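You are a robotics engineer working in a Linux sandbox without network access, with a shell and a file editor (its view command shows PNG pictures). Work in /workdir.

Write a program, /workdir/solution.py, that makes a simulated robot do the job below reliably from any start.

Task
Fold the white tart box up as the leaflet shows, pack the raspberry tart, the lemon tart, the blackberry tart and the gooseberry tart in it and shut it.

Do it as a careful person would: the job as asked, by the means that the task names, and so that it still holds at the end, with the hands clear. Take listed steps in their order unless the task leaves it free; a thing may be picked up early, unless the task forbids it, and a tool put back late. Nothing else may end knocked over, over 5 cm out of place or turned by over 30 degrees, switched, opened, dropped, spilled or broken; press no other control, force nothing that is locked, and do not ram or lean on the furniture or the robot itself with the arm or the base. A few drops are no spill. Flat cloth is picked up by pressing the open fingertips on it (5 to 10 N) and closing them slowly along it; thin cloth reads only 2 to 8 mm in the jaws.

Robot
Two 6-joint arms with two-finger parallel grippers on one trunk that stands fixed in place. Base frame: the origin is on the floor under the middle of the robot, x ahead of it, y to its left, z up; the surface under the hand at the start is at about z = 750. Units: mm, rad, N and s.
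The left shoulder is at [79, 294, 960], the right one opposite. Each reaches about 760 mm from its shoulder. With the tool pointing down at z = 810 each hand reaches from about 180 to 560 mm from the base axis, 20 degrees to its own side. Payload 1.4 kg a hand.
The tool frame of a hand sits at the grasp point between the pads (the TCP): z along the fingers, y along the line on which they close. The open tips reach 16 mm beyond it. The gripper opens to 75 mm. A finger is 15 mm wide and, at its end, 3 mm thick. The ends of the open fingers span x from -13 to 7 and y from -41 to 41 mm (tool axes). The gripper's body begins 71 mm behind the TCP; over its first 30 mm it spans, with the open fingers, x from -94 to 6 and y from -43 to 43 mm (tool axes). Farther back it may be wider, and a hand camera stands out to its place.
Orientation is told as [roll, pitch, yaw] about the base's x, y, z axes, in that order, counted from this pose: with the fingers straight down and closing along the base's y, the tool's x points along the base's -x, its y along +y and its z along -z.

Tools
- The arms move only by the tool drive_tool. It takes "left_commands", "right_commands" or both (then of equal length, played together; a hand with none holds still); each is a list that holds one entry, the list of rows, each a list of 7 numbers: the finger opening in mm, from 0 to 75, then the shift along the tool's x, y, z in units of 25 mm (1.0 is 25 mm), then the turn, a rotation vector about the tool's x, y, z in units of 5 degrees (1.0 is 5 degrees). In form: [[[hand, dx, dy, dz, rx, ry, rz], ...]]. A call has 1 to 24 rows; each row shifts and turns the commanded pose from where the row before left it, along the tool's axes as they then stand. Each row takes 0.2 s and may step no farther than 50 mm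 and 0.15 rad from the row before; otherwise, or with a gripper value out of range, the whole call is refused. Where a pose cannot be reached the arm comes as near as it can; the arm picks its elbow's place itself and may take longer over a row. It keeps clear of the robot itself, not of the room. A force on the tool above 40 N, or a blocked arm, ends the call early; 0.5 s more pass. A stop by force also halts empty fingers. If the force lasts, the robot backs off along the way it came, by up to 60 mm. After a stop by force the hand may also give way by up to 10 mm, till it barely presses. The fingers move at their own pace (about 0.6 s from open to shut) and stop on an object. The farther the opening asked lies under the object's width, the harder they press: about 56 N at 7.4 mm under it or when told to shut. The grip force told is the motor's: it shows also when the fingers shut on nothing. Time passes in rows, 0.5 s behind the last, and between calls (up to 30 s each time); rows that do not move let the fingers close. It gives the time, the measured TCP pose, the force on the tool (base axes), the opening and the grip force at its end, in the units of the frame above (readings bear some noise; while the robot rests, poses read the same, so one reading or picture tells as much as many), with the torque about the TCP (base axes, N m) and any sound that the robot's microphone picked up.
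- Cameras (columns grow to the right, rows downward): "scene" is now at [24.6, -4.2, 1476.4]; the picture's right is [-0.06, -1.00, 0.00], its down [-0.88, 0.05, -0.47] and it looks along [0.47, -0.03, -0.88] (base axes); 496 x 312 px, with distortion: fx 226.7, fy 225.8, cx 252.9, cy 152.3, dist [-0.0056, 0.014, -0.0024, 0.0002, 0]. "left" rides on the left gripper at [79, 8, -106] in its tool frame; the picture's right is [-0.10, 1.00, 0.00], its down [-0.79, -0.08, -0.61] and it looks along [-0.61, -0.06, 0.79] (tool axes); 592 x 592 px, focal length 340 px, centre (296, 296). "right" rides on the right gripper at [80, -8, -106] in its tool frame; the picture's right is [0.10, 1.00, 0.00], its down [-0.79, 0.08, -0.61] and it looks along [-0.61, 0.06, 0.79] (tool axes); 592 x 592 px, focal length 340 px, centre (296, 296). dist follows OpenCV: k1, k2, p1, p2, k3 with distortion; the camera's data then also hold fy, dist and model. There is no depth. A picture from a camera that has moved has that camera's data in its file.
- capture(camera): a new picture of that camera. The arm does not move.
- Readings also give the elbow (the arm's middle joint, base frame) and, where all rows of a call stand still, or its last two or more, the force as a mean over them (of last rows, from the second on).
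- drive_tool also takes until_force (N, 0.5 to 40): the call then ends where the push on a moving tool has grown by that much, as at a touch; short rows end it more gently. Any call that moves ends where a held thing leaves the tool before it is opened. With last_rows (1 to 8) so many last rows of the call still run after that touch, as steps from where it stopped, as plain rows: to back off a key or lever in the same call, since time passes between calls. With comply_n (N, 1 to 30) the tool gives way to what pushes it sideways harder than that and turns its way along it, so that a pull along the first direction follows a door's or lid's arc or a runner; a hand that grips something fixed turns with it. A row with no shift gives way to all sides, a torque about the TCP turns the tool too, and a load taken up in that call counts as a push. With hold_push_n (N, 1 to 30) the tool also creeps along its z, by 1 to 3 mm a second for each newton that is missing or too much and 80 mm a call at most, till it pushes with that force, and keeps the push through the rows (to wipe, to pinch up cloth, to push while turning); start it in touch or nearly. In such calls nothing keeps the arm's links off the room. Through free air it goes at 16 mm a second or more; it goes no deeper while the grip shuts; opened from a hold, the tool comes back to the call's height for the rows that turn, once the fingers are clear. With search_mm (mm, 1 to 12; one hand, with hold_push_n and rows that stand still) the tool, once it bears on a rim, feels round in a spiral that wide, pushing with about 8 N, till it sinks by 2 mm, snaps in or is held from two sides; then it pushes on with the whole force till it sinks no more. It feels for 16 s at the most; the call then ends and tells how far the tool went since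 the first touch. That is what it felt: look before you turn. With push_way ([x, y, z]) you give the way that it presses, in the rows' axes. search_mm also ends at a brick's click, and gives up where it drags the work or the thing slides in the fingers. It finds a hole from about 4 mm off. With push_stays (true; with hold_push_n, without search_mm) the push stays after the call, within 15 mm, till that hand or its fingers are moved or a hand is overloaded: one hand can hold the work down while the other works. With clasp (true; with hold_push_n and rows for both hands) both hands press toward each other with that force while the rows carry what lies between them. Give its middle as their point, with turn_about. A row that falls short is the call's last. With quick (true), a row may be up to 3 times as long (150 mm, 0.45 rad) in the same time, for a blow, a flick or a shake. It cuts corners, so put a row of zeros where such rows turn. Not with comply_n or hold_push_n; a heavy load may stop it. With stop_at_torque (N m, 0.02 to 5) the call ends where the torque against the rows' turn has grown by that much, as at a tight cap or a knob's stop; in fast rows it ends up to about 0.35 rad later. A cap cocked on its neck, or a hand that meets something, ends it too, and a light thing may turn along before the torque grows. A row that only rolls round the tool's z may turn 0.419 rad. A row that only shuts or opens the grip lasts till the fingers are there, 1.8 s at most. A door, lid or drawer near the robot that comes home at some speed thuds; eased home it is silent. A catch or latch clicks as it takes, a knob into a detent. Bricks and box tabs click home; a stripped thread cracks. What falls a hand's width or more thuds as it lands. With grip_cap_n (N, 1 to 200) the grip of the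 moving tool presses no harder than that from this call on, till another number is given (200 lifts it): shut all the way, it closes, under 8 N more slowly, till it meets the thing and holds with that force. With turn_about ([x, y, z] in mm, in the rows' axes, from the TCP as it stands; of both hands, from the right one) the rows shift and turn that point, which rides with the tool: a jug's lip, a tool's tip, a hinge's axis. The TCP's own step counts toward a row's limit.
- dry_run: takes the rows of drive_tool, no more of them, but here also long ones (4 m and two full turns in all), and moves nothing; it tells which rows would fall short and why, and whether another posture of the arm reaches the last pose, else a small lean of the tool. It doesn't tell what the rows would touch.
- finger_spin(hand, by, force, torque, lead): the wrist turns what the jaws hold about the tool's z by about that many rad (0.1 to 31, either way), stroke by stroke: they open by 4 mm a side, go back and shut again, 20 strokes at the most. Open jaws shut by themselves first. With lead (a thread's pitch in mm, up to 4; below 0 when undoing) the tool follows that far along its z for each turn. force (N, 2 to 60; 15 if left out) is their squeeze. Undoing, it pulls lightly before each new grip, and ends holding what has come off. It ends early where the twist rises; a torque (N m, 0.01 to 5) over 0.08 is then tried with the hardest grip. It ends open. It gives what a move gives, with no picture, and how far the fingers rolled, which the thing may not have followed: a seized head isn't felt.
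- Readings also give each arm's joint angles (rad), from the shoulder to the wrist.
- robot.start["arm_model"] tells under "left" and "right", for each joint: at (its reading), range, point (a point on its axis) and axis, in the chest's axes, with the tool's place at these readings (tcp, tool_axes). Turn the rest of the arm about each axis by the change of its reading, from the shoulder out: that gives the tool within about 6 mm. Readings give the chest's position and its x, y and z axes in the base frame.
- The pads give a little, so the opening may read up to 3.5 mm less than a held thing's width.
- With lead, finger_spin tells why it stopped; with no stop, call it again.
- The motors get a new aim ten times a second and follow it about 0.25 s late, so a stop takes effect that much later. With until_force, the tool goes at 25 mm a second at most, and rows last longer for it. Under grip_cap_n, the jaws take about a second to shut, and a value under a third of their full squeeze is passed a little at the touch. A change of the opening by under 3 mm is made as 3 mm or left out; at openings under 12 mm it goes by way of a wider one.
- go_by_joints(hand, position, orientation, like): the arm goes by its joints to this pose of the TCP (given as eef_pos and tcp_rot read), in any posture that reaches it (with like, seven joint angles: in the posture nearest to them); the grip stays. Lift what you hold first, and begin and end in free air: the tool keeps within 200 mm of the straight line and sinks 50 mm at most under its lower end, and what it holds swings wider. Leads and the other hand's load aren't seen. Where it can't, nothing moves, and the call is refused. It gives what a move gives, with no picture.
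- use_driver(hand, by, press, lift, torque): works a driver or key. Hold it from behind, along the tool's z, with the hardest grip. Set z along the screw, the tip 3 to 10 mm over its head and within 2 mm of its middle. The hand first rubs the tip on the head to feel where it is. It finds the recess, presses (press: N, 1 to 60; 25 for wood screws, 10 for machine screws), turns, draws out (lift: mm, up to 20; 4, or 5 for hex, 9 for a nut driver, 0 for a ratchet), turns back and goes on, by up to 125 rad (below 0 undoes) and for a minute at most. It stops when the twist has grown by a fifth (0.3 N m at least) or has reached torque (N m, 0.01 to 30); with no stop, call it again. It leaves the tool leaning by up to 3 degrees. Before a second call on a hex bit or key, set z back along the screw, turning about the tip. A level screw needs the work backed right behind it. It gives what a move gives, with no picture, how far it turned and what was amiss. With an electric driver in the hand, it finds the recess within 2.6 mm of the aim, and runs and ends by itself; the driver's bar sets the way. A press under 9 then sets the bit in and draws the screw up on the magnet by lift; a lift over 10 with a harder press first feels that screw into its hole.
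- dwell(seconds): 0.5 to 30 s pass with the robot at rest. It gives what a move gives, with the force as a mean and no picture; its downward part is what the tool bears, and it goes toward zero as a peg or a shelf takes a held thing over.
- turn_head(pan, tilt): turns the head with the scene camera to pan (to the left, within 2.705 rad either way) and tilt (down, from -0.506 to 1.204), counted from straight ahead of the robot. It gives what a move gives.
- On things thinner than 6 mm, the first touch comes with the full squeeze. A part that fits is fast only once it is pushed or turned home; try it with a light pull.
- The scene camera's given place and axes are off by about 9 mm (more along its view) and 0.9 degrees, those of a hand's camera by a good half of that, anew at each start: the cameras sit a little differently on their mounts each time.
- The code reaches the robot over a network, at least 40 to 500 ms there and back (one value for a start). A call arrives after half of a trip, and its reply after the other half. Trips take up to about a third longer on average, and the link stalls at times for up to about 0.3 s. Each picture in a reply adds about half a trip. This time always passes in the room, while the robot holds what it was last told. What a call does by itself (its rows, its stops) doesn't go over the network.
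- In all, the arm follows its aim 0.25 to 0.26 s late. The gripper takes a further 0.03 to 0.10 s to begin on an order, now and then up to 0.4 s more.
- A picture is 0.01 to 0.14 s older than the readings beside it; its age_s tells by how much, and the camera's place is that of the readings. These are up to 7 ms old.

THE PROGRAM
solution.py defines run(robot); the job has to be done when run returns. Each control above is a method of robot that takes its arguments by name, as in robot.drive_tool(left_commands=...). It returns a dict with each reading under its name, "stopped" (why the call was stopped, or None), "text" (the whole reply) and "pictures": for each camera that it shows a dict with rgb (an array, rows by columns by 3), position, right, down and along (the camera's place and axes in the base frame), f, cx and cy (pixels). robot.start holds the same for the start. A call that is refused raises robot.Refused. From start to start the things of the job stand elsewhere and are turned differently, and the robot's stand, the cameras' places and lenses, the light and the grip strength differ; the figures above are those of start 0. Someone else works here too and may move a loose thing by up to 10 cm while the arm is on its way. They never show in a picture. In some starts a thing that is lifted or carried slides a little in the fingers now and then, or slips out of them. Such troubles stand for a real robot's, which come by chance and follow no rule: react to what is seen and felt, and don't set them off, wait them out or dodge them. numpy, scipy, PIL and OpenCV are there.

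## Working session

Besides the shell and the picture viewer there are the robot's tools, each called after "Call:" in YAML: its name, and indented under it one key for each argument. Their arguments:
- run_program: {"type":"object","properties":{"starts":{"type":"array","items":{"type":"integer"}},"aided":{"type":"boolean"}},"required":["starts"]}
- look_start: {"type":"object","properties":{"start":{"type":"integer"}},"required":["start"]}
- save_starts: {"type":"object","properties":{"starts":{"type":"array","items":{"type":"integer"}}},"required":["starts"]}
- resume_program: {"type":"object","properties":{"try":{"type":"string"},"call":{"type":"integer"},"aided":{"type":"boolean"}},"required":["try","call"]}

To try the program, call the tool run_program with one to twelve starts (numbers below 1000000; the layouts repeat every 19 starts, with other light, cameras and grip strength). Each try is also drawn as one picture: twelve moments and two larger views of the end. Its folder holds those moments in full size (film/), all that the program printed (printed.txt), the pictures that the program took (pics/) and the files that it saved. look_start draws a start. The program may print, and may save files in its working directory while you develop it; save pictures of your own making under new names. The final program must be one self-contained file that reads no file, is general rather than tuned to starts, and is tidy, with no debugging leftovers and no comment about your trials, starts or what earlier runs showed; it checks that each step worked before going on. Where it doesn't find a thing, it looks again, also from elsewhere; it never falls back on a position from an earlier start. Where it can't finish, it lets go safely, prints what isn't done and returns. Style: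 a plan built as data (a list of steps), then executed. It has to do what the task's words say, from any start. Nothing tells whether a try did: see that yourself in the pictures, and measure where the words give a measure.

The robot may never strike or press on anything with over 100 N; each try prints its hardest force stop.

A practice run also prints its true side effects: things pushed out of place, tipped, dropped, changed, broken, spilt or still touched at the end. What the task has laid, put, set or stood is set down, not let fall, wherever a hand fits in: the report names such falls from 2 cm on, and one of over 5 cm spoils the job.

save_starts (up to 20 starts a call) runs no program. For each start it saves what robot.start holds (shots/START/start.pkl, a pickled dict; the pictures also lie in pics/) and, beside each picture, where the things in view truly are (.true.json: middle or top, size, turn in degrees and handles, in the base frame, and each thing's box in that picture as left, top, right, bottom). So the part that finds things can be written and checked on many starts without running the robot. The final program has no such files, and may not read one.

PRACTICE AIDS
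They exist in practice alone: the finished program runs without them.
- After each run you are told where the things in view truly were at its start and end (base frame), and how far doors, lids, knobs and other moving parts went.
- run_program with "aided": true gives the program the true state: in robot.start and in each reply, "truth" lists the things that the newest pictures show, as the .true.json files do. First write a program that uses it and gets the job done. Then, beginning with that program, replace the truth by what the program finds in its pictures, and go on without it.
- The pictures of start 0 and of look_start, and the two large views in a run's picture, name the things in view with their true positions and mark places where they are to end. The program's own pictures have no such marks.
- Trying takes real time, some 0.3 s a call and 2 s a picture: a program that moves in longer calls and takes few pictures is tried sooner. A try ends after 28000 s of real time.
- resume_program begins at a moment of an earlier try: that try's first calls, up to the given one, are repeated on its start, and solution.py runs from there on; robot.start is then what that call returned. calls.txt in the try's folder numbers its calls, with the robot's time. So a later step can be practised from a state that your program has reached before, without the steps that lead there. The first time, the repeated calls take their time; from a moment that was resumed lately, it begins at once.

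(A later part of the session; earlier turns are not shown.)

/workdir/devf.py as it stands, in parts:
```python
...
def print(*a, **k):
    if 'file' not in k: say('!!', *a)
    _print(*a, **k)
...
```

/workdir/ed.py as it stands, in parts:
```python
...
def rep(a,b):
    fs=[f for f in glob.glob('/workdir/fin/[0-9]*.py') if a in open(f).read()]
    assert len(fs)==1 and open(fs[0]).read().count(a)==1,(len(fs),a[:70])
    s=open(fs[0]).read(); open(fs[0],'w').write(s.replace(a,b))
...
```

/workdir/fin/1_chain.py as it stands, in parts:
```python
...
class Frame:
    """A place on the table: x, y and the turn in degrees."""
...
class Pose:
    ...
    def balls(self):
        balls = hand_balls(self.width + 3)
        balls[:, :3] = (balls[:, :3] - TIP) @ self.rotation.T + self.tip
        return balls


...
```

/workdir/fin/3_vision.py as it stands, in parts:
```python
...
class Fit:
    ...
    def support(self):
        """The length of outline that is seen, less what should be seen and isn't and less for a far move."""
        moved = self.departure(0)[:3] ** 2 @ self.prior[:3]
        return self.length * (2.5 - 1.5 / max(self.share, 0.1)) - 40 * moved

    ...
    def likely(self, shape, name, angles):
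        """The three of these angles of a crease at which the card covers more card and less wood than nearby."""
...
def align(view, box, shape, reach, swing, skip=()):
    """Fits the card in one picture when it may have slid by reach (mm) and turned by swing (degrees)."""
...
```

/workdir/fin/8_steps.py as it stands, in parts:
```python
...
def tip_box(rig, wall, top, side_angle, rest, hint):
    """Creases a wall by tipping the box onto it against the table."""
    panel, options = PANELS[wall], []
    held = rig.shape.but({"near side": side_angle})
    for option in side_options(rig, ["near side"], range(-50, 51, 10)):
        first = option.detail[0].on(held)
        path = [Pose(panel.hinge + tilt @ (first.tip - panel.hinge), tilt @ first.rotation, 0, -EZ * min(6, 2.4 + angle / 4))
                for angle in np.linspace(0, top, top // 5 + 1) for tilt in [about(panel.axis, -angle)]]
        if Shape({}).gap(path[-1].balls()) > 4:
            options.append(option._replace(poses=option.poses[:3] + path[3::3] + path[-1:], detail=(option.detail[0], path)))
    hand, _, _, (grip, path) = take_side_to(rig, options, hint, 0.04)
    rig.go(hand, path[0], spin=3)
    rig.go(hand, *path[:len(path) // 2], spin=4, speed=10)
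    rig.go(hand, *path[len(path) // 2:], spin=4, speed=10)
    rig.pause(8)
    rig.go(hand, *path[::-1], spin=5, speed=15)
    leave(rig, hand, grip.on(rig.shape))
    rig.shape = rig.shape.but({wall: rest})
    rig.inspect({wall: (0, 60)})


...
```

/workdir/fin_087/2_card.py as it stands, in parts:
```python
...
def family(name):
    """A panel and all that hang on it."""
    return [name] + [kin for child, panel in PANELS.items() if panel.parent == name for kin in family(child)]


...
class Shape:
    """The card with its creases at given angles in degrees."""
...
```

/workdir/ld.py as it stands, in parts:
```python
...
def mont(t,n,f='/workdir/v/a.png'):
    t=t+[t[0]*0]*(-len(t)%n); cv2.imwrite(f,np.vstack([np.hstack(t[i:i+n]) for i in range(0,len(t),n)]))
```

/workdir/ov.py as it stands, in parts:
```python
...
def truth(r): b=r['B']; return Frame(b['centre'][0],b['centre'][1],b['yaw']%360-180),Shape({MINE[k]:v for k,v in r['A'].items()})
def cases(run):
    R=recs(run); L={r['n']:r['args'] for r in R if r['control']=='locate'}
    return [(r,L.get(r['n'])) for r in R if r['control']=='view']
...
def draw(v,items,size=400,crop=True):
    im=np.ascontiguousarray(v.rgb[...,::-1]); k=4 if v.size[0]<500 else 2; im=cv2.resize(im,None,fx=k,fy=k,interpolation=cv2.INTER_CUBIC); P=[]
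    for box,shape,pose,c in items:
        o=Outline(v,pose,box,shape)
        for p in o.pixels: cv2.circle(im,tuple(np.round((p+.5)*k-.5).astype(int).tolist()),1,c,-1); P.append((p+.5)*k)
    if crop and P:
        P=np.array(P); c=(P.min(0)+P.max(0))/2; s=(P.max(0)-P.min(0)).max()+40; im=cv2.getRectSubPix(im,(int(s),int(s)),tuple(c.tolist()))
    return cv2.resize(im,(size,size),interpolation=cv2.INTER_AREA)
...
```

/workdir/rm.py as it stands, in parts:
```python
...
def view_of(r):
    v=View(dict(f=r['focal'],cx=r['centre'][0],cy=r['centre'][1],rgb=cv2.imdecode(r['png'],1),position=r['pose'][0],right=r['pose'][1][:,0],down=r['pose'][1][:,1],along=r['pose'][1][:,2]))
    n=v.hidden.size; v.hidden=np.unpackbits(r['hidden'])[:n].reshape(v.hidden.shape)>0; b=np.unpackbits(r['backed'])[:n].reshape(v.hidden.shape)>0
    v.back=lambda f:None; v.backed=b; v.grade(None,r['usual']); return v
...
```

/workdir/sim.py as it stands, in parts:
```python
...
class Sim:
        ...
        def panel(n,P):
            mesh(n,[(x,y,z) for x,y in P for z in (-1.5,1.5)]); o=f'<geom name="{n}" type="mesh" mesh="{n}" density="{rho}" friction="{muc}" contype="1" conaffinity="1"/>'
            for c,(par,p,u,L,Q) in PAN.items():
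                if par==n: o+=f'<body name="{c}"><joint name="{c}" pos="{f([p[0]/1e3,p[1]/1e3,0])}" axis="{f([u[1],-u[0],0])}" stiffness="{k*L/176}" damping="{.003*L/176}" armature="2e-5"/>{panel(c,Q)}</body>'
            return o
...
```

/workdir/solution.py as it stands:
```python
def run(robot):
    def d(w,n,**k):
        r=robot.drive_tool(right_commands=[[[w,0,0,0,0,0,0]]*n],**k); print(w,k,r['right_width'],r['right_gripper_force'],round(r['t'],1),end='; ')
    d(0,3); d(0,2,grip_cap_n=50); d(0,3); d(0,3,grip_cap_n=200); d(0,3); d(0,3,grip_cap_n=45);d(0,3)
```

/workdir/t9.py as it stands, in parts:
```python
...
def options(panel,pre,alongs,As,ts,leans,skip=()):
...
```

```bash
cd /workdir && cat ed.py b.py S N L && python3 - <<'E'
from ed import *
rep('''        if Shape({}).gap(path[-1].balls()) > 4:
            options.append(option._replace(poses=option.poses[:3] + path[3::3] + path[-1:], detail=(option.detail[0], path)))''',
'''        lever = (panel.hinge - first.tip) @ panel.out
        if lever < 75 and Shape({}).gap(path[-1].balls()) > 4:
            options.append(Option(option.hand, option.cost + (lever - 45) / 4, option.poses[:3] + path[3::3] + path[-1:],
                                  (option.detail[0], path)))''')
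E
python3 b.py 089 7; ./N 089 277 330 | cut -c1-170 | head -50
```

```text
import glob
def rep(a,b):
    fs=[f for f in glob.glob('/workdir/fin/[0-9]*.py') if a in open(f).read()]
    assert len(fs)==1 and open(fs[0]).read().count(a)==1,(len(fs),a[:70])
    s=open(fs[0]).read(); open(fs[0],'w').write(s.replace(a,b))
def redef(name,text):
    """replaces a top-level def/class or a method (name='    def x')"""
    import re
    ind=len(name)-len(name.lstrip()); pat=re.compile(r'^'+re.escape(name)+r'\b.*?(?=^\n+^ {0,%d}\S|\Z)'%ind,re.S|re.M)
    fs=[f for f in glob.glob('/workdir/fin/[0-9]*.py') if pat.search(open(f).read())]; assert len(fs)==1,(name,fs)
    s=open(fs[0]).read(); assert len(pat.findall(s))==1,name
    open(fs[0],'w').write(pat.sub(lambda m:text.strip('\n')+'\n',s))
"""b.py [final] [upto=N] [RUN STEP]: builds solution.py from fin/ (+ dev hooks, + checkpoint)"""
import sys,glob,base64
A=sys.argv[1:]; s='\n\n'.join(open(f).read() for f in sorted(glob.glob('fin/[0-9]*.py')))
if 'final' not in A:
    s+='\n\n'+open('devf.py').read()
    for a in [a for a in A if '=' in a]: s+=f"\nUPTO={a[5:]}\n"; A.remove(a)
    if A:
        f=sorted(glob.glob(f'runs/{A[0]}*/ck_{int(A[1]):02d}_*.pkl'))[-1]; print(f)
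        s+=f"\nRESUME={base64.b64encode(open(f,'rb').read())!r}\n"
open('solution.py','w').write(s); compile(s,'s','exec')
#!/bin/bash
# S RUN [from to]: summary log (no moves)
./N $1 ${2:-0} ${3:-9999} | grep -vE '^#[0-9]+ [lr] g|^\* (beside|choose.*side al)' | awk '!/^= .* r(12|15|25|40) / || /err\[-?[0-9][0-9]|,-?[0-9][0-9],|=[0-9]/' | sed -E 's/ cam\[[^ ]*//; s/ hint\([^)]*\)//; s/ \(the readings.*//'
#!/bin/bash
# N RUN from to [sed]: log lines between two call numbers; truth shown only where it changes
python3 - "$@" <<'P'
import sys,glob,re
f=sorted(glob.glob(f'/workdir/runs/{sys.argv[1]}*/log.txt'))[-1]; n=0; last={}; a,b=int(sys.argv[2]),int(sys.argv[3])
for l in open(f):
    m=re.search(r'#(\d+)',l); n=int(m[1]) if m else n
    if a<=n<=b:
        w=l.split(); o=[]
        for x in w:
            m=re.fullmatch(r'(B)(\[.*)|(FBe|FFe|NBe|NFe|FS|NS|FWg|FW|WT|IW|BW|LID|NW|FL)(-?\d+)',x)
            if m:
                k=m[1] or m[3]
                if last.get(k)==x: continue
                last[k]=x
            o.append(x)
        print(re.sub(r'\.\d G',' G',' '.join(o))[:150])
P
#!/bin/bash
# L PATTERN [grep -v regex] [tail]: logs of runs
for d in $(ls -d /workdir/runs/${1}*); do echo "--- $(basename $d)"; grep -vE "${2:-^ #}" $d/log.txt | tail -n ${3:-60} | cut -c1-${W:-170}; done
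runs/089_start14/ck_07_277.pkl
#277 r g[0,-45,83] e[-2,3,0] w0 G40 F[0,-1,-2] B[378,-178,-10] FBe74 FFe90 FS90 FW89 IW86 NBe81 NFe90 NS91 WT93
== 7 raise the back wall #277 t716
* best_place [381,-185,-10]->[380,-100,-10] hint(380, -100, -10) worth[19] space42
#278 l g[-252,549,180] e[-1,-1,2] w74 G0 F[3,1,1]
#279 r g[-87,19,80] e[-3,2,-1] w56 G0 F[-3,-5,1]
= #280 hand r25 share0.92 len304 moved[4,3,0] err[7,-4,-1] cam[0,0,0] FBe=82/74 WT=81/93 IW=99/86
#281 r g[-87,0,28] e[-2,1,0] w56 G0 F[-1,0,2]
#282 r g[-86,0,28] e[-1,0,-2] w2 G53 F[-2,-1,0] B[380,-178,-11] NS90
#283 r g[-107,79,28] e[-1,1,0] w2 G53 F[-2,-5,1] B[377,-97,-10]z754
* take_side_to right comfort21 cost1 near side al0 lean20 f-1
#284 r g[-86,0,28] e[-1,2,-1] w2 G53 F[-3,-5,4] B[376,-96,-10]
#285 r g[-86,-39,81] e[-1,-2,-1] w2 G53 F[2,6,7] B[369,-130,-11]z811 BW15 FBe75 FS89 IW89 WT90
#286 r g[-86,-119,93] e[2,-3,-8] w2 G53 F[0,5,7] B[357,-217,-9]z814 BW21 FBe79 IW92 NBe82 WT87
#287 dwell B[355,-217,-8]z812 BW22 FBe81 NS89
#288 r g[-86,0,28] e[-1,-15,11] w2 G53 F[-1,-7,11] B[372,-119,-9]z770 BW6 FBe74 NS90
#289 r g[-87,0,28] e[-1,-15,11] w2 G53 F[3,1,8] B[372,-120,-10]z770
#290 r g[-87,19,80] e[0,0,-2] w40 G0 F[0,1,-3] B[371,-122,-10] BW5
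#291 r g[-94,8,134] e[-2,-1,-2] w74 G0 F[2,4,0]
= #292 hand r45 share0.89 len680 moved[-3,-28,0] err[6,-6,0] cam[0,0,0] FBe=81/74 IW=99/92 BW=8/5
* best_place [377,-128,-10]->[380,-100,-10] hint(380, -100, -10) worth[19] space42
#293 r g[-87,19,80] e[-1,1,0] w55 G0 F[-4,-4,0]
= #294 hand r25 share0.89 len324 moved[2,1,0] err[8,-5,0] cam[0,0,0] FBe=81/74 WT=81/87 IW=99/92
#295 r g[-87,0,28] e[-2,1,0] w55 G0 F[-1,1,1]
#296 r g[-86,0,28] e[-2,0,-2] w2 G53 F[-1,0,1] B[372,-122,-10]
#297 r g[-90,26,28] e[-1,2,-1] w2 G53 F[-1,-6,2] B[376,-96,-10]
* take_side_to right comfort21 cost1 near side al0 lean20 f-1
#298 r g[-86,0,28] e[-2,2,-1] w2 G53 F[-2,-5,2] B[376,-95,-10]
#299 r g[-86,-39,81] e[-2,-2,-2] w2 G53 F[2,5,5] B[368,-130,-10]z811 BW15 FBe75
#300 r g[-86,-119,93] e[0,-4,-9] w2 G53 F[-2,5,7] B[354,-218,-8]z814 BW21 FBe79 IW93 WT86
#301 dwell B[353,-218,-8]z813 BW22 FBe80
#302 r g[-86,0,28] e[0,-10,10] w2 G53 F[-1,-6,12] B[373,-114,-9]z768 BW6 FBe74
#303 r g[-87,0,28] e[-1,-10,9] w2 G53 F[3,2,8] B[373,-115,-10]z769
#304 r g[-87,19,80] e[1,3,-4] w40 G0 F[1,1,-1] B[372,-116,-10] BW5
#305 r g[-94,8,134] e[-2,-1,-2] w74 G0 F[2,5,-1]
= #306 hand r45 share0.91 len720 moved[-1,-23,0] err[7,-7,0] cam[0,0,0] FBe=81/74 BW=7/5
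* best_place [379,-123,-10]->[380,-100,-10] hint(380, -100, -10) worth[19] space42
#307 r g[-87,19,80] e[-1,2,0] w55 G0 F[-3,-5,1]
= #308 hand r25 share0.91 len316 moved[1,2,0] err[8,-5,0] cam[0,0,0] FBe=81/74
#309 r g[-87,0,28] e[-1,0,2] w55 G0 F[-1,0,2]
#310 r g[-87,0,28] e[-1,1,-1] w2 G53 F[2,6,2] B[375,-116,-10]
#311 r g[-90,21,28] e[-1,1,0] w2 G53 F[-2,-6,1] B[376,-97,-10]
* take_side_to right comfort21 cost1 near side al0 lean20 f-1
#312 r g[-86,0,28] e[-1,1,0] w2 G53 F[-2,-7,4] B[376,-96,-10]
#313 r g[-86,-39,81] e[-2,-3,-2] w2 G53 F[2,4,6] B[368,-130,-10]z810 BW16 FBe75
#314 r g[-86,-119,93] e[1,-3,-9] w2 G54 F[-2,4,6] B[355,-216,-9]z814 BW21 FBe79 FS88 IW94 WT85
#315 dwell B[354,-216,-8]z814 BW22 FBe80 FS89
#316 r g[-86,0,28] e[-1,-12,10] w2 G52 F[-1,-7,11] B[372,-116,-9]z768 BW6 FBe74
#317 r g[-87,0,28] e[-2,-11,10] w2 G53 F[3,2,6] B[372,-115,-10]z768
#318 r g[-87,19,80] e[2,2,-1] w40 G0 F[1,1,-3] B[371,-117,-10] BW5
#319 r g[-94,8,134] e[-2,0,-2] w74 G0 F[1,5,-1]
```

Call:
resume_program:
  try: "089_start14"
  call: 277
  aided: true

```text
start 14: the program ran to its end; ended at 892 s after 67 calls; force stops 0; side effects: none; picture: runs/090_start14/film.png
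truly, at the start (base frame, mm): white tart box middle [350.0, -206.0, 751.0], turned 161.0 degrees; raspberry tart middle [378.0, 179.0, 763.0], turned -114.0 degrees; white tart box inside top [349.0, -208.0, 753.0], turned 161.0 degrees; lemon tart middle [343.0, 100.0, 763.0], turned -114.0 degrees; blackberry tart middle [456.0, 145.0, 763.0], turned -114.0 degrees; gooseberry tart middle [422.0, 66.0, 763.0], turned -114.0 degrees; small baking sheet middle [400.0, 123.0, 755.0], turned -114.0 degrees; white tart box right front ear middle [284.0, -59.0, 751.0], turned to -0.0 degrees (shut 90.0, open 0.0); white tart box right side middle [245.0, -170.0, 751.0], turned to 0.0 degrees (shut 90.0, open 0.0); white tart box front wall middle [388.0, -96.0, 751.0], turned to -0.0 degrees (shut 90.0, open 0.0); white tart box wall top middle [397.0, -70.0, 751.0], turned to -0.0 degrees (shut 90.0, open 0.0); white tart box inner wall middle [406.0, -44.0, 751.0], turned to 0.0 degrees (shut 90.0, open 0.0); white tart box right back ear middle [207.0, -279.0, 751.0], turned to 0.0 degrees (shut 90.0, open 0.0); white tart box left front ear middle [493.0, -131.0, 751.0], turned to -0.0 degrees (shut 90.0, open 0.0); white tart box left side middle [455.0, -242.0, 751.0], turned to 0.0 degrees (shut 90.0, open 0.0); white tart box back wall middle [312.0, -316.0, 751.0], turned to -0.0 degrees (shut 90.0, open 0.0)
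truly, at the end (base frame, mm): white tart box middle [360.0, -106.0, 751.0], turned 176.0 degrees; raspberry tart middle [378.0, 179.0, 763.0], turned -114.0 degrees; white tart box inside top [360.0, -107.0, 753.0], turned 176.0 degrees; lemon tart middle [343.0, 100.0, 763.0], turned -114.0 degrees; blackberry tart middle [456.0, 145.0, 763.0], turned -114.0 degrees; gooseberry tart middle [422.0, 66.0, 763.0], turned -114.0 degrees; white tart box right lid wing middle [243.0, -327.0, 769.0], turned to 1.0 degrees (shut 90.0, open 0.0); white tart box lid flap middle [336.0, -437.0, 781.0], turned to 0.0 degrees (shut 90.0, open 0.0); white tart box lid middle [344.0, -331.0, 769.0], turned to -2.5 degrees (shut 90.0, open 0.0); white tart box right back ear middle [294.0, -193.0, 776.0], turned to 82.1 degrees (shut 90.0, open 0.0); white tart box left lid wing middle [444.0, -342.0, 769.0], turned to 0.1 degrees (shut 90.0, open 0.0); white tart box back wall middle [352.0, -221.0, 755.0], turned to 8.9 degrees (shut 90.0, open 0.0); white tart box left back ear middle [414.0, -206.0, 777.0], turned to 73.9 degrees (shut 90.0, open 0.0); white tart box right side middle [274.0, -99.0, 776.0], turned to 89.2 degrees (shut 90.0, open 0.0); small baking sheet middle [400.0, 123.0, 755.0], turned -114.0 degrees; white tart box left side middle [447.0, -112.0, 776.0], turned to 88.5 degrees (shut 90.0, open 0.0)
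truly, parts that move: white tart box right front ear turns from 90 (shut) to 0 (open) degrees: -0 at the start, -0 to 92.2 on the way, 89.6 at the end; white tart box right side turns from 90 (shut) to 0 (open) degrees: 0 at the start, 0 to 91.3 on the way, 89.2 at the end; white tart box front wall turns from 90 (shut) to 0 (open) degrees: -0 at the start, -0 to 90.6 on the way, 89.6 at the end; white tart box wall top turns from 90 (shut) to 0 (open) degrees: -0 at the start, -0 to 102.9 on the way, 77.3 at the end; white tart box inner wall turns from 90 (shut) to 0 (open) degrees: 0 at the start, 0 to 111.8 on the way, 101.7 at the end; white tart box right back ear turns from 90 (shut) to 0 (open) degrees: 0 at the start, 0 to 85.5 on the way, 82.1 at the end; white tart box left front ear turns from 90 (shut) to 0 (open) degrees: -0 at the start, -0 to 92.2 on the way, 89.9 at the end; white tart box left side turns from 90 (shut) to 0 (open) degrees: 0 at the start, 0 to 91 on the way, 88.5 at the end
raise the back wall: the box is not where it should be
fold the flap in: the flap is not in the jaws
fold the flap in: the flap is not in the jaws
fold the flap in: the flap is not in the jaws
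fold the flap in: the flap is not in the jaws
Not done: fold the flap in; start the near wing; fold the near wing in; start the far wing; fold the far wing in; pack the raspberry tart; pack the lemon tart; pack the blackberry tart; pack the gooseberry tart; shut the lid
```

```bash
cd /workdir && ./N 090 277 312 | cut -c1-170 | head -60
```

```text
== 7 raise the back wall #277 t716 B[378,-178,-10] FBe74 FFe90 FS90 FW89 IW86 NBe81 NFe90 NS91 WT93
* best_place [381,-185,-10]->[380,-125,-10] hint(380, -100, -10) worth[12] space63
#278 l g[-252,549,180] e[-1,-1,2] w74 G0 F[4,2,0]
#279 r g[-87,-18,76] e[-3,0,-2] w56 G0 F[-3,-4,2]
= #280 hand r25 share0.87 len216 moved[4,1,-1] err[7,-6,-1] cam[0,0,0] FBe=82/74 WT=81/93 IW=99/86
#281 r g[-87,-45,28] e[-3,0,3] w56 G0 F[0,5,13]
#282 r g[-86,-45,28] e[-1,-3,4] w2 G53 F[0,2,7] B[379,-183,-12]
#283 r g[-102,9,28] e[-1,-5,7] w2 G54 F[0,-6,7] B[375,-130,-11]z755
* take_side_to right comfort24 cost8 near side al-45 lean30 f-1
#284 r g[-86,-45,28] e[-1,-5,7] w2 G53 F[-1,-7,13] BW-2
#285 r g[-86,-73,52] e[-1,-5,-1] w2 G53 F[2,4,7] B[370,-151,-10]z794 BW16 FBe76 FS89 IW91 NS90 WT88
#286 r g[-86,-119,48] e[3,1,-1] w2 G53 F[-1,5,12] B[365,-200,-9]z792 BW26 FBe80 FS88 FW90 IW98 NBe82 NS89 WT82
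#287 dwell B[364,-199,-9]z792 BW27 FBe82 FS89
#288 r g[-86,-45,28] e[3,6,1] w2 G53 F[0,4,16] B[379,-115,-10]z754 BW8 FBe74 NS90
#289 r g[-86,-45,28] e[2,2,1] w2 G53 F[0,2,11] B[378,-118,-10]
#290 r g[-84,-18,76] e[-1,0,-3] w40 G0 F[1,1,-3] B[369,-113,-7] BW7 NS89
#291 r g[-94,8,134] e[-2,-2,-3] w74 G0 F[1,4,0]
= #292 hand r45 share0.90 len720 moved[-5,6,3] err[6,-6,0] cam[0,0,0] FBe=81/74 BW=5/7
* best_place [375,-119,-7]->[375,-119,-7] hint(380, -100, -10) worth[11] space60
#293 r g[-85,-18,76] e[-1,0,-1] w55 G0 F[-4,-5,1]
= #294 hand r25 share0.94 len232 moved[-2,2,0] err[4,-4,0] cam[0,0,-1] FBe=81/74
#295 r g[-85,-45,28] e[-3,0,3] w56 G1 F[-1,5,13]
#296 r g[-86,-45,28] e[-1,-2,4] w2 G53 F[3,5,11] B[369,-118,-9]z755 NS91
#297 r g[-84,-47,28] e[-2,-1,4] w2 G54 F[0,5,10] B[369,-118,-8]z755
* take_side_to right comfort19 cost8 near side al-45 lean30 f-1
#298 r g[-87,-45,28] e[-2,-1,4] w2 G53 F[1,7,13]
#299 r g[-86,-73,52] e[-2,-1,-2] w2 G53 F[2,5,8] B[367,-141,-8]z796 BW18 FBe75 FS88 NS90 WT81
#300 r g[-86,-119,48] e[3,2,2] w2 G53 F[0,0,15] B[364,-193,-7]z804 BW35 FBe83 IW102 NBe86 WT77
#301 dwell B[364,-193,-7]z805
#302 r g[-87,-45,28] e[1,8,1] w2 G53 F[-1,5,16] B[373,-107,-7]z754 BW12 FBe74 NBe82
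#303 r g[-85,-45,28] e[1,4,1] w2 G53 F[-1,2,10] B[373,-111,-7]
#304 r g[-84,-18,76] e[0,1,-4] w40 G0 F[1,1,-2] B[360,-106,-4] BW9 NS89
#305 r g[-108,-46,134] e[-3,-2,-2] w74 G0 F[2,3,1]
? #306 locate failed r45
#307 r g[-177,-46,192] e[-1,2,-1] w74 G0 F[2,0,-2] LID-2
? #308 locate failed r45
#310 r g[-109,-297,180] e[-3,-1,-3] w74 G0 F[-3,1,-2]
? #311 locate failed r140
!! raise the back wall: the box is not where it should be
? #312 locate failed r140
== 8 fold the flap in #312 t817
* best_place [375,-119,-7]->[375,-119,-7] hint(410, -170, 12) worth[19] space60
* choose right comfort27 cost1 flap al0 lean36 f1
```

```bash
cd /workdir && grep -n -A28 "def tip_box" crease.py | cut -c1-200; ls runs | grep -E '^07[0-2]'; tail -22 runs/071*/log.txt | cut -c1-220
```

```text
424:def tip_box(rig,h,sx,sy,top,N=6):
425-    k='near side' if sx<0 else 'far side'; H=np.array([0,91.6*sy,1.5]); o=[]
426-    for al in (-40,0,40):
427-        for lam in (-40,-20,0,20,40):
428-            for f in (0,1):
429-                g=Grip(k,al,26,lam,f); p=g.on(rig.shape.but({k:90}))
430-                P=[Pose(H+about(EX,-t*sy)@(p.tip-H),about(EX,-t*sy)@p.rotation,0,-EZ*N*min(1,.4+t/25)) for t in np.linspace(0,top,int(top/5)+1)]
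431-                c=min(card_gap(rig.shape,p.but(width=40),(k,)),card_gap(Shape({}),P[-1]))
432-                if c>3: m=margin(rig,h,[g.on(rig.shape,50,55)]+P[::3]+P[-1:])[0]; o.append((min(m,30,3*c)-abs(lam)/20-abs(al)/40,round(m),round(c),g.args,g,P))
433-    *x,g,P=max(o,key=lambda x:x[0]); say('tip',x[1:])
434-    take(rig,h,g); rig.go(h,P[0],spin=3); rig.go(h,*P,spin=4,speed=10); hold(rig,h,8); rig.go(h,*P[::-1],spin=5,speed=15); return g
435-def take(rig,h,g,shape=None,w=50,back=55,z=110):
436-    shape=shape or rig.shape
437-    travel(rig,h,g.on(shape,w,back),z); sight(rig,h,reach=15,swing=5); rig.go(h,g.on(shape,w),speed=10); rig.go(h,g.on(shape,14),g.on(shape,0),rest=3,grip_cap_n=200)
438-def leave(rig,h,g,w=40,back=55):
439-    s=rig.shape; rig.go(h,g.on(s),g.on(s,14),g.on(s,w),g.on(s,w),g.on(s,w,back),speed=15)
440-def fold_options(rig,panel,alongs,As,t0,top,leans,skip=()):
441-    o=[]; S=rig.shape; A0=S.angles['back wall']
442-    for al in alongs:
443-      for lam in leans:
444-        for f in (0,1):
445-          for A in As:
446-            g=Grip(panel,al,26,lam,f)
447-            shapes=[S.but({panel:t0})]+[S.but({'back wall':A,panel:t}) for t in (80,120,top)]+[S.but({'back wall':min(A,50),panel:.64*(top-12)})]
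448-            P=[g.on(shapes[0],50,45)]+[g.on(s) for s in shapes]+[g.on(shapes[-1],30,40)]
449-            c=min(card_gap(s,p,(g.panel,),True) for s,p in zip([S]+shapes+[shapes[-1]],P))
450-            if c[0]>-6 or (c[1] in skip and c[0]>-12): o.append((min(c[0],0),A,g,P))
451-    return o
452-def choose(rig,h,o,other=None):
--
477:def tip_box(rig,h,sy,top,places,N=6):
478-    H=np.array([0,91.6*sy,1.5]); o=[]
479-    for k in ('near side','far side'):
480-      for al in (-45,-20,0,20,45):
481-        for lam in range(-50,51,10):
482-            for f in (0,1):
483-                g=Grip(k,al,26,lam,f); p=g.on(rig.shape.but({k:90}))
484-                P=[Pose(H+about(EX,-t*sy)@(p.tip-H),about(EX,-t*sy)@p.rotation,0,-EZ*N*min(1,.4+t/25)) for t in np.linspace(0,top,int(top/5)+1)]
485-                c=min(card_gap(rig.shape,p.but(width=40),(k,)),card_gap(Shape({}),P[-1]))
486-                if c>4: o.append((g,P))
487-    B=[(x,y,np.radians(t)) for x,y,t in places]
488-    m=np.minimum(comfort(rig.arms[h],B,[P[::3]+P[-1:] for g,P in o]),comfort(rig.arms[h],[rig.box.values],[[g.on(rig.shape,50,55),P[0]] for g,P in o]))
489-    i,j=np.unravel_index(m.argmax(),m.shape); g,P=o[j]; say('tip',round(m.max()),places[i],g.panel,g.args)
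490-    take(rig,h,g); carry(rig,h,*places[i]); rig.go(h,P[0],spin=3); rig.go(h,*P[:9],spin=4,speed=10); rig.go(h,*P[9:],spin=4,speed=10); hold(rig,h,8); rig.go(h,*P[::-1],spin=5,speed=15); return g
491-def flap_options(rig,panel,hand0s,top,As):
492-    depth=18 if top<130 else 25
493-    S=rig.shape; A0=S.angles['back wall']; end=.64*(top-12); o=[]; s={'near wing':-1,'far wing':1,'flap':0}[panel]
494-    for al in ([s*a for a in (-30,-5,20,40)] if s else (-45,0,45)):
495-      for lam in range(-70,71,14):
496-        for f in (0,1):
497-          g=Grip(panel,al,depth,lam,f)
498-          for h0 in hand0s:
499-            first=S.but({panel:h0}); a=[g.on(first,70,45),g.on(first,70)]
500-            c0=min(card_gap(S,p) for p in a)
501-            if c0<0: continue
502-            for A in As:
503-                shapes=[first]+[S.but({'back wall':b,panel:t}) for b,t in (((A0+A)/2,(h0+top)/2),(A,top))]+[S.but({panel:max(end,h0)})]
504-                P=[g.on(s) for s in shapes]+[g.on(shapes[-1],30,45)]
505-                c=min(card_gap(s,p,(g.panel,)) for s,p in zip(shapes+[shapes[-1]],P))
070_start14
071_start14
072_start14
#242 l g[0,88,148] e[4.4,-2.9,5.6] w60 F[-5,7,-2] r[-1,-2,0] M[-1,-4,-3] G0 r g[0,-45,3] e[3.9,3.1,-0.4] w0 F[0,0,16] r[1,-1,-1] M[10,-5,-1] G41 B379,-184,751,-10 FBe82 FS91 FW90 FWg1 IW99 NBe81 NFe90 NS90 WT80 
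#243 l g[-238,558,180] e[-0.7,-0.7,3.4] w75 F[-3,-2,-1] r[0,0,0] M[3,-2,6] G0 r g[0,-45,3] e[3.9,3.2,-0.4] w0 F[-1,-1,16] r[1,-1,-1] M[3,-8,2] G40 B379,-184,751,-10 FBe82 FS91 FW90 FWg1 IW99 NBe81 NFe90 NS90 WT80 
#244 r g[0,-45,83] e[2.8,4.2,0.9] w0 F[0,0,-3] r[1,-1,0] M[3,-2,-1] G41 B379,-184,751,-10 FBe82 FS91 FW90 FWg1 IW99 NBe81 NFe90 NS90 WT80 
tip 42 (380, -100, -10) near side (-45, 26, 30, 1)
#245 r g[-86,-18,75] e[0.8,-1.4,1.0] w50 F[0,0,1] r[0,0,0] M[-3,6,-6] G0 B379,-184,751,-10 FBe82 FS91 FW90 FWg1 IW99 NBe81 NFe90 NS90 WT80 
  sight 0.97 48 tip[-92.4, -23.2, 74.4] vs truth[-6.8, 1.2, -1.7] yaw0.3 tilt[0.1, -0.1]
#247 r g[-86,-45,28] e[1.6,-0.4,1.5] w50 F[1,4,9] r[0,0,0] M[121,-3,3] G1 B379,-184,752,-10 FBe82 FS91 FW90 FWg1 IW99 NBe81 NFe90 NS90 WT80 
#248 r g[-86,-45,28] e[2.6,-1.6,2.3] w2 F[-1,-1,8] r[0,0,0] M[84,10,-16] G53 B381,-187,753,-10 tilt1 FBe82 FS91 FW90 FWg1 IW99 NBe81 NFe90 NS92 WT80 
#249 r g[-107,39,28] e[3.0,-1.3,3.0] w2 F[-1,-6,5] r[0,0,0] M[53,-3,3] G53 B378,-102,754,-10 tilt1 FBe82 FS91 FW90 FWg1 IW99 NBe81 NFe90 NS91 WT80 
#250 r g[-86,-45,28] e[2.5,-0.3,3.5] w2 F[-1,-7,8] r[0,0,0] M[76,1,3] G53 B378,-101,753,-10 tilt1 FBe82 FS91 FW90 FWg1 IW99 NBe81 NFe90 NS91 WT80 
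#251 r g[-86,-73,51] e[2.9,-2.3,0.7] w2 F[-1,3,18] r[-1,-1,-1] M[-48,2,-18] G53 B372,-121,809,-10 tilt39 BW39 FBe85 FS89 FW90 FWg1 IW99 NBe84 NFe90 NS89 NW1 WT80 
#252 r g[-86,-118,48] e[4.9,-0.3,-2.1] w2 F[-2,1,7] r[0,-1,-1] M[9,2,-12] G53 B361,-185,845,-9 tilt90 BW90 FBe90 FS89 FW90 FWg1 IW99 NBe90 NFe90 NS89 NW1 WT80 
#253 r g[-86,-118,48] e[4.5,-0.3,-2.1] w2 F[-1,1,7] r[0,-1,0] M[10,-1,-6] G53 B360,-185,845,-9 tilt90 BW90 FBe90 FS89 FW90 FWg1 IW99 NBe90 NFe90 NS89 NW1 WT80 
#254 r g[-86,-45,28] e[3.3,2.0,2.7] w2 F[-2,-1,6] r[0,-1,0] M[-17,12,6] G52 B377,-96,752,-9 BW35 FBe84 FS89 FW90 FWg1 IW99 NBe85 NFe90 NS90 NW1 WT80 
#255 r g[-86,-18,75] e[2.7,1.3,-3.6] w40 F[1,0,-2] r[1,-1,0] M[1,-4,8] G0 B372,-91,751,-6 BW35 FBe84 FS89 FW90 FWg1 IW99 LID-1 NBe84 NFe90 NS89 NW1 WT80 
#256 r g[-96,-321,180] e[-0.2,0.7,-4.5] w75 F[-1,1,-3] r[0,-1,0] M[-7,-3,-5] G0 B372,-91,751,-6 BW35 FBe84 FS89 FWg1 LID-1 NBe84 NFe90 NS89 NW1 WT80 
```

```bash
cd /workdir && cat ov.py ev.py; python3 ov.py 090 306,308,311 400
```

```text
"""ov.py RUN n,n,.. [size]: recorded views with the true card (green) and the refitted one (red)"""
exec(open('/workdir/rm.py').read().split("if __name__")[0])
MINE = {'NS': 'near side', 'FS': 'far side', 'NFe': 'near front ear', 'FFe': 'far front ear', 'NBe': 'near back ear', 'FBe': 'far back ear', 'FW': 'front wall', 'WT': 'wall top', 'IW': 'inner wall', 'BW': 'back wall', 'LID': 'lid', 'NW': 'near wing', 'FWg': 'far wing', 'FL': 'flap'}
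def truth(r): b=r['B']; return Frame(b['centre'][0],b['centre'][1],b['yaw']%360-180),Shape({MINE[k]:v for k,v in r['A'].items()})
def cases(run):
    R=recs(run); L={r['n']:r['args'] for r in R if r['control']=='locate'}
    return [(r,L.get(r['n'])) for r in R if r['control']=='view']
def refit(r,args): 
    v=view_of(r); return v,locate(v,Frame(*r['box']),Shape(r['angles']),*args)
def draw(v,items,size=400,crop=True):
    im=np.ascontiguousarray(v.rgb[...,::-1]); k=4 if v.size[0]<500 else 2; im=cv2.resize(im,None,fx=k,fy=k,interpolation=cv2.INTER_CUBIC); P=[]
    for box,shape,pose,c in items:
        o=Outline(v,pose,box,shape)
        for p in o.pixels: cv2.circle(im,tuple(np.round((p+.5)*k-.5).astype(int).tolist()),1,c,-1); P.append((p+.5)*k)
    if crop and P:
        P=np.array(P); c=(P.min(0)+P.max(0))/2; s=(P.max(0)-P.min(0)).max()+40; im=cv2.getRectSubPix(im,(int(s),int(s)),tuple(c.tolist()))
    return cv2.resize(im,(size,size),interpolation=cv2.INTER_AREA)
if sys.argv[0].endswith('ov.py'):
    ns=[int(x) for x in sys.argv[2].split(',')]; T=[]; size=int(sys.argv[3]) if len(sys.argv)>3 else 450
    for r,args in cases(sys.argv[1]):
        if r['n'] in ns:
            v=view_of(r); it=[(*truth(r),v.pose,(0,160,0))] if r['B'] else []
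            try: f=refit(r,args)[1]; it.append((f.box,f.shape,f.pose,(0,0,255)))
            except Exception as e: print(r['n'],repr(e)); it.append((Frame(*r['box']),Shape(r['angles']),v.pose,(255,0,0)))
            T.append(draw(v,it,size,'full' not in sys.argv))
    mont(T,min(len(T),3 if len(T)!=4 else 2))
"""ev.py RUN..: replays all recorded locate calls; prints the bad ones"""
exec(open('/workdir/ov.py').read().split("if sys.argv[0]")[0])
INV={v:k for k,v in MINE.items()}; n=bad=fail=0; t0=time.time(); E=[]; P=[]
for run in [d.split('/')[-1] for a in sys.argv[1:] for d in sorted(glob.glob(f'/workdir/runs/{a}*'))]:
    for r,args in cases(run):
        if not args or not r['B'] or r['step']<2: continue
        box,shape=truth(r); known={MINE[k] for k in r['A']}
        wrong=[k for k in known if k not in args[2] and abs(r['angles'][k]-shape[k])>15]
        if wrong: continue
        n+=1
        try: v,f=refit(r,args)
        except Trouble: fail+=1; print(run,r['n'],r['camera'],'fail',args[0],list(args[2])); continue
        e=f.box.values-box.values; a={INV[k]:(round(f.shape[k]),round(shape[k])) for k in args[2] if k in known}; E+=[x-y for x,y in a.values()]; P.append(e)
        if np.hypot(*e[:2])>10 or abs(e[2])>3 or any(abs(x-y)>9 for x,y in a.values()): bad+=1; print(run,r['n'],r['camera'],args[0],e.round(),a,'share %.2f len %.0f'%(f.share,f.length))
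print(n,'cases',bad,'bad',fail,'failed; median angle err %.1f'%np.median(np.abs(E)),'place rms',np.sqrt(np.mean(np.square(P),0)),'%.1fs each'%((time.time()-t0)/n))
306 Trouble('the box is not where it should be')
308 Trouble('the box is not where it should be')
311 Trouble('the box is not where it should be')
```

View /workdir/v/a.png

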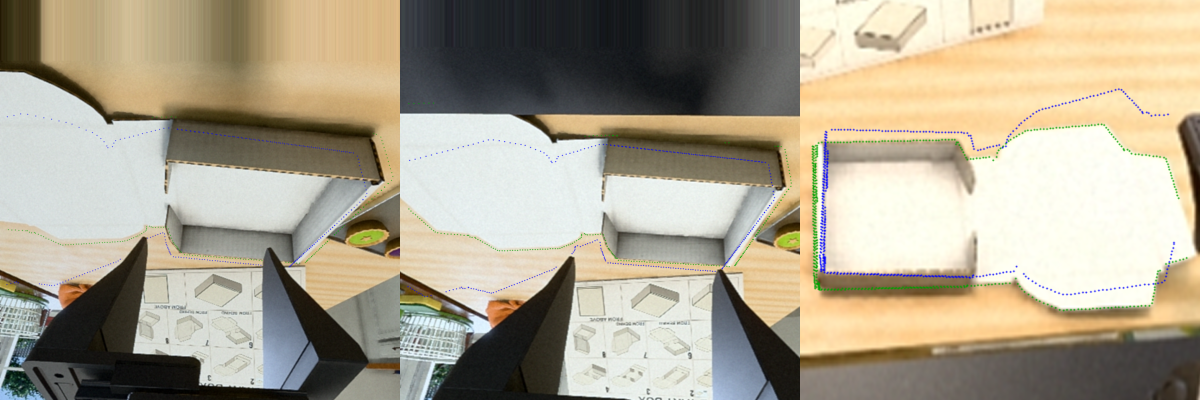

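```bash
cd /workdir && cat > t1.py <<'E'
exec(open('/workdir/ov.py').read().split("if sys.argv[0]")[0])
for r,args in cases(sys.argv[1]):
    if str(r['n']) in sys.argv[2].split(','):
        view=view_of(r); box=Frame(*r['box']); shape=Shape(r['angles']); reach,swing,unsure=args; tb,ts=truth(r)
        print(r['n'],args,'guess err',(box.values-tb.values).round())
        loose = {name: 2.0 for name in PANELS if shape[name] != 0} | dict.fromkeys(unsure, 8.0)
        skip = {kin for name in unsure for kin in family(name)}
        for lo in [(),skip]:
            f=align(view,box,shape,reach,swing,lo); print(' align',len(lo),(f.box.values-tb.values).round(),'%.2f %.0f %.0f'%(f.share,f.length,f.support()),[f.likely(shape,n,np.arange(a,b+1,4.)) for n,(a,b) in unsure.items()])
        for a in (0,10,20,30,40,50):
            n=list(unsure)[0]; f=align(view,box,shape.but({n:a}),reach,swing); print(' at',a,(f.box.values-tb.values).round(),'%.2f %.0f %.0f'%(f.share,f.length,f.support()))
E
time python3 t1.py 090 306,308,311
```

```text
306 (45, 12, {'back wall': (0, 60)}) guess err [ 15. -13.  -3.]
 align 0 [-1. -6. -1.] 0.58 500 -48 [array([28.])]
 align 5 [ 6. -6. -0.] 0.79 448 263 [array([28.])]
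 at 0 [ 1.  9. -1.] 0.59 536 -32
 at 10 [ 10. -11.  -1.] 0.79 644 384
 at 20 [ 48. -11.  -1.] 0.52 544 -234
 at 30 [-1. -6. -1.] 0.58 500 -48
 at 40 [ 7. -6. -0.] 0.64 472 65
 at 50 [ 2. -6. -1.] 0.63 448 46
308 (45, 12, {'back wall': (0, 60)}) guess err [ 15. -13.  -3.]
 align 0 [ 9. -5. -0.] 0.59 612 -40 [array([8.])]
 align 5 [ 52. -11.  -1.] 0.76 596 280 [array([0.])]
 at 0 [ 1.  9. -1.] 0.63 660 68
 at 10 [ 13. -11.  -0.] 0.84 812 575
 at 20 [51. -9. -1.] 0.50 656 -360
 at 30 [ 9. -5. -0.] 0.59 612 -40
 at 40 [ 8. -5. -0.] 0.66 580 125
 at 50 [ 2. -5. -1.] 0.61 552 5
311 (140, 35, {'back wall': (0, 60)}) guess err [ 15. -13.  -3.]
 align 0 [21. -8. -1.] 0.56 988 -158 [array([4.])]
 align 5 [20. -8. -1.] 0.80 960 600 [array([4.])]
 at 0 [ 6.  8. -3.] 0.70 1220 427
 at 10 [  3. -11.  -0.] 0.73 1340 583
 at 20 [18. -6. -0.] 0.57 1020 -144
 at 30 [21. -8. -1.] 0.56 988 -158
 at 40 [ 21. -10.  -1.] 0.56 980 -178
 at 50 [21. -8. -1.] 0.54 984 -264
real	0m4.744s
user	0m4.735s
sys	0m0.088s
```

```bash
cd /workdir && cat > t2.py <<'E'
exec(open('/workdir/ov.py').read().split("if sys.argv[0]")[0])
T=[]
for r,args in cases(sys.argv[1]):
    if str(r['n']) in sys.argv[2].split(','):
        view=view_of(r); box=Frame(*r['box']); shape=Shape(r['angles']); reach,swing,unsure=args; tb,ts=truth(r)
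        print({k:round(v) for k,v in r['angles'].items()}, r['A'])
        f=align(view,box,shape.but({'back wall':9}),reach,swing)
        T.append(draw(view,[(tb,ts,view.pose,(0,160,0)),(f.box,f.shape,f.pose,(0,0,255))],650))
mont(T,2)
E
python3 t2.py 090 308,311
```

```text
{'base': 0, 'front wall': 89, 'wall top': 81, 'inner wall': 99, 'back wall': 30, 'lid': 0, 'flap': 0, 'far side': 90, 'far front ear': 90, 'far back ear': 81, 'far wing': 0, 'near side': 92, 'near front ear': 90, 'near back ear': 82, 'near wing': 0} {'NFe': 89.6, 'NS': 89.2, 'FW': 89.6, 'WT': 77.3, 'IW': 101.7, 'NBe': 82.1, 'FFe': 89.9, 'FS': 88.5, 'BW': 8.9, 'FBe': 73.9, 'LID': -2.5, 'NW': 1.0, 'FL': 0.0, 'FWg': 0.2}
{'base': 0, 'front wall': 89, 'wall top': 81, 'inner wall': 99, 'back wall': 30, 'lid': 0, 'flap': 0, 'far side': 90, 'far front ear': 90, 'far back ear': 81, 'far wing': 0, 'near side': 92, 'near front ear': 90, 'near back ear': 82, 'near wing': 0} {'NFe': 89.6, 'NS': 89.2, 'FW': 89.6, 'WT': 77.3, 'IW': 101.7, 'NBe': 82.1, 'FFe': 89.9, 'FS': 88.5, 'BW': 8.9, 'FBe': 73.9, 'LID': -2.5, 'NW': 1.0, 'FL': 0.0, 'FWg': 0.1}
```

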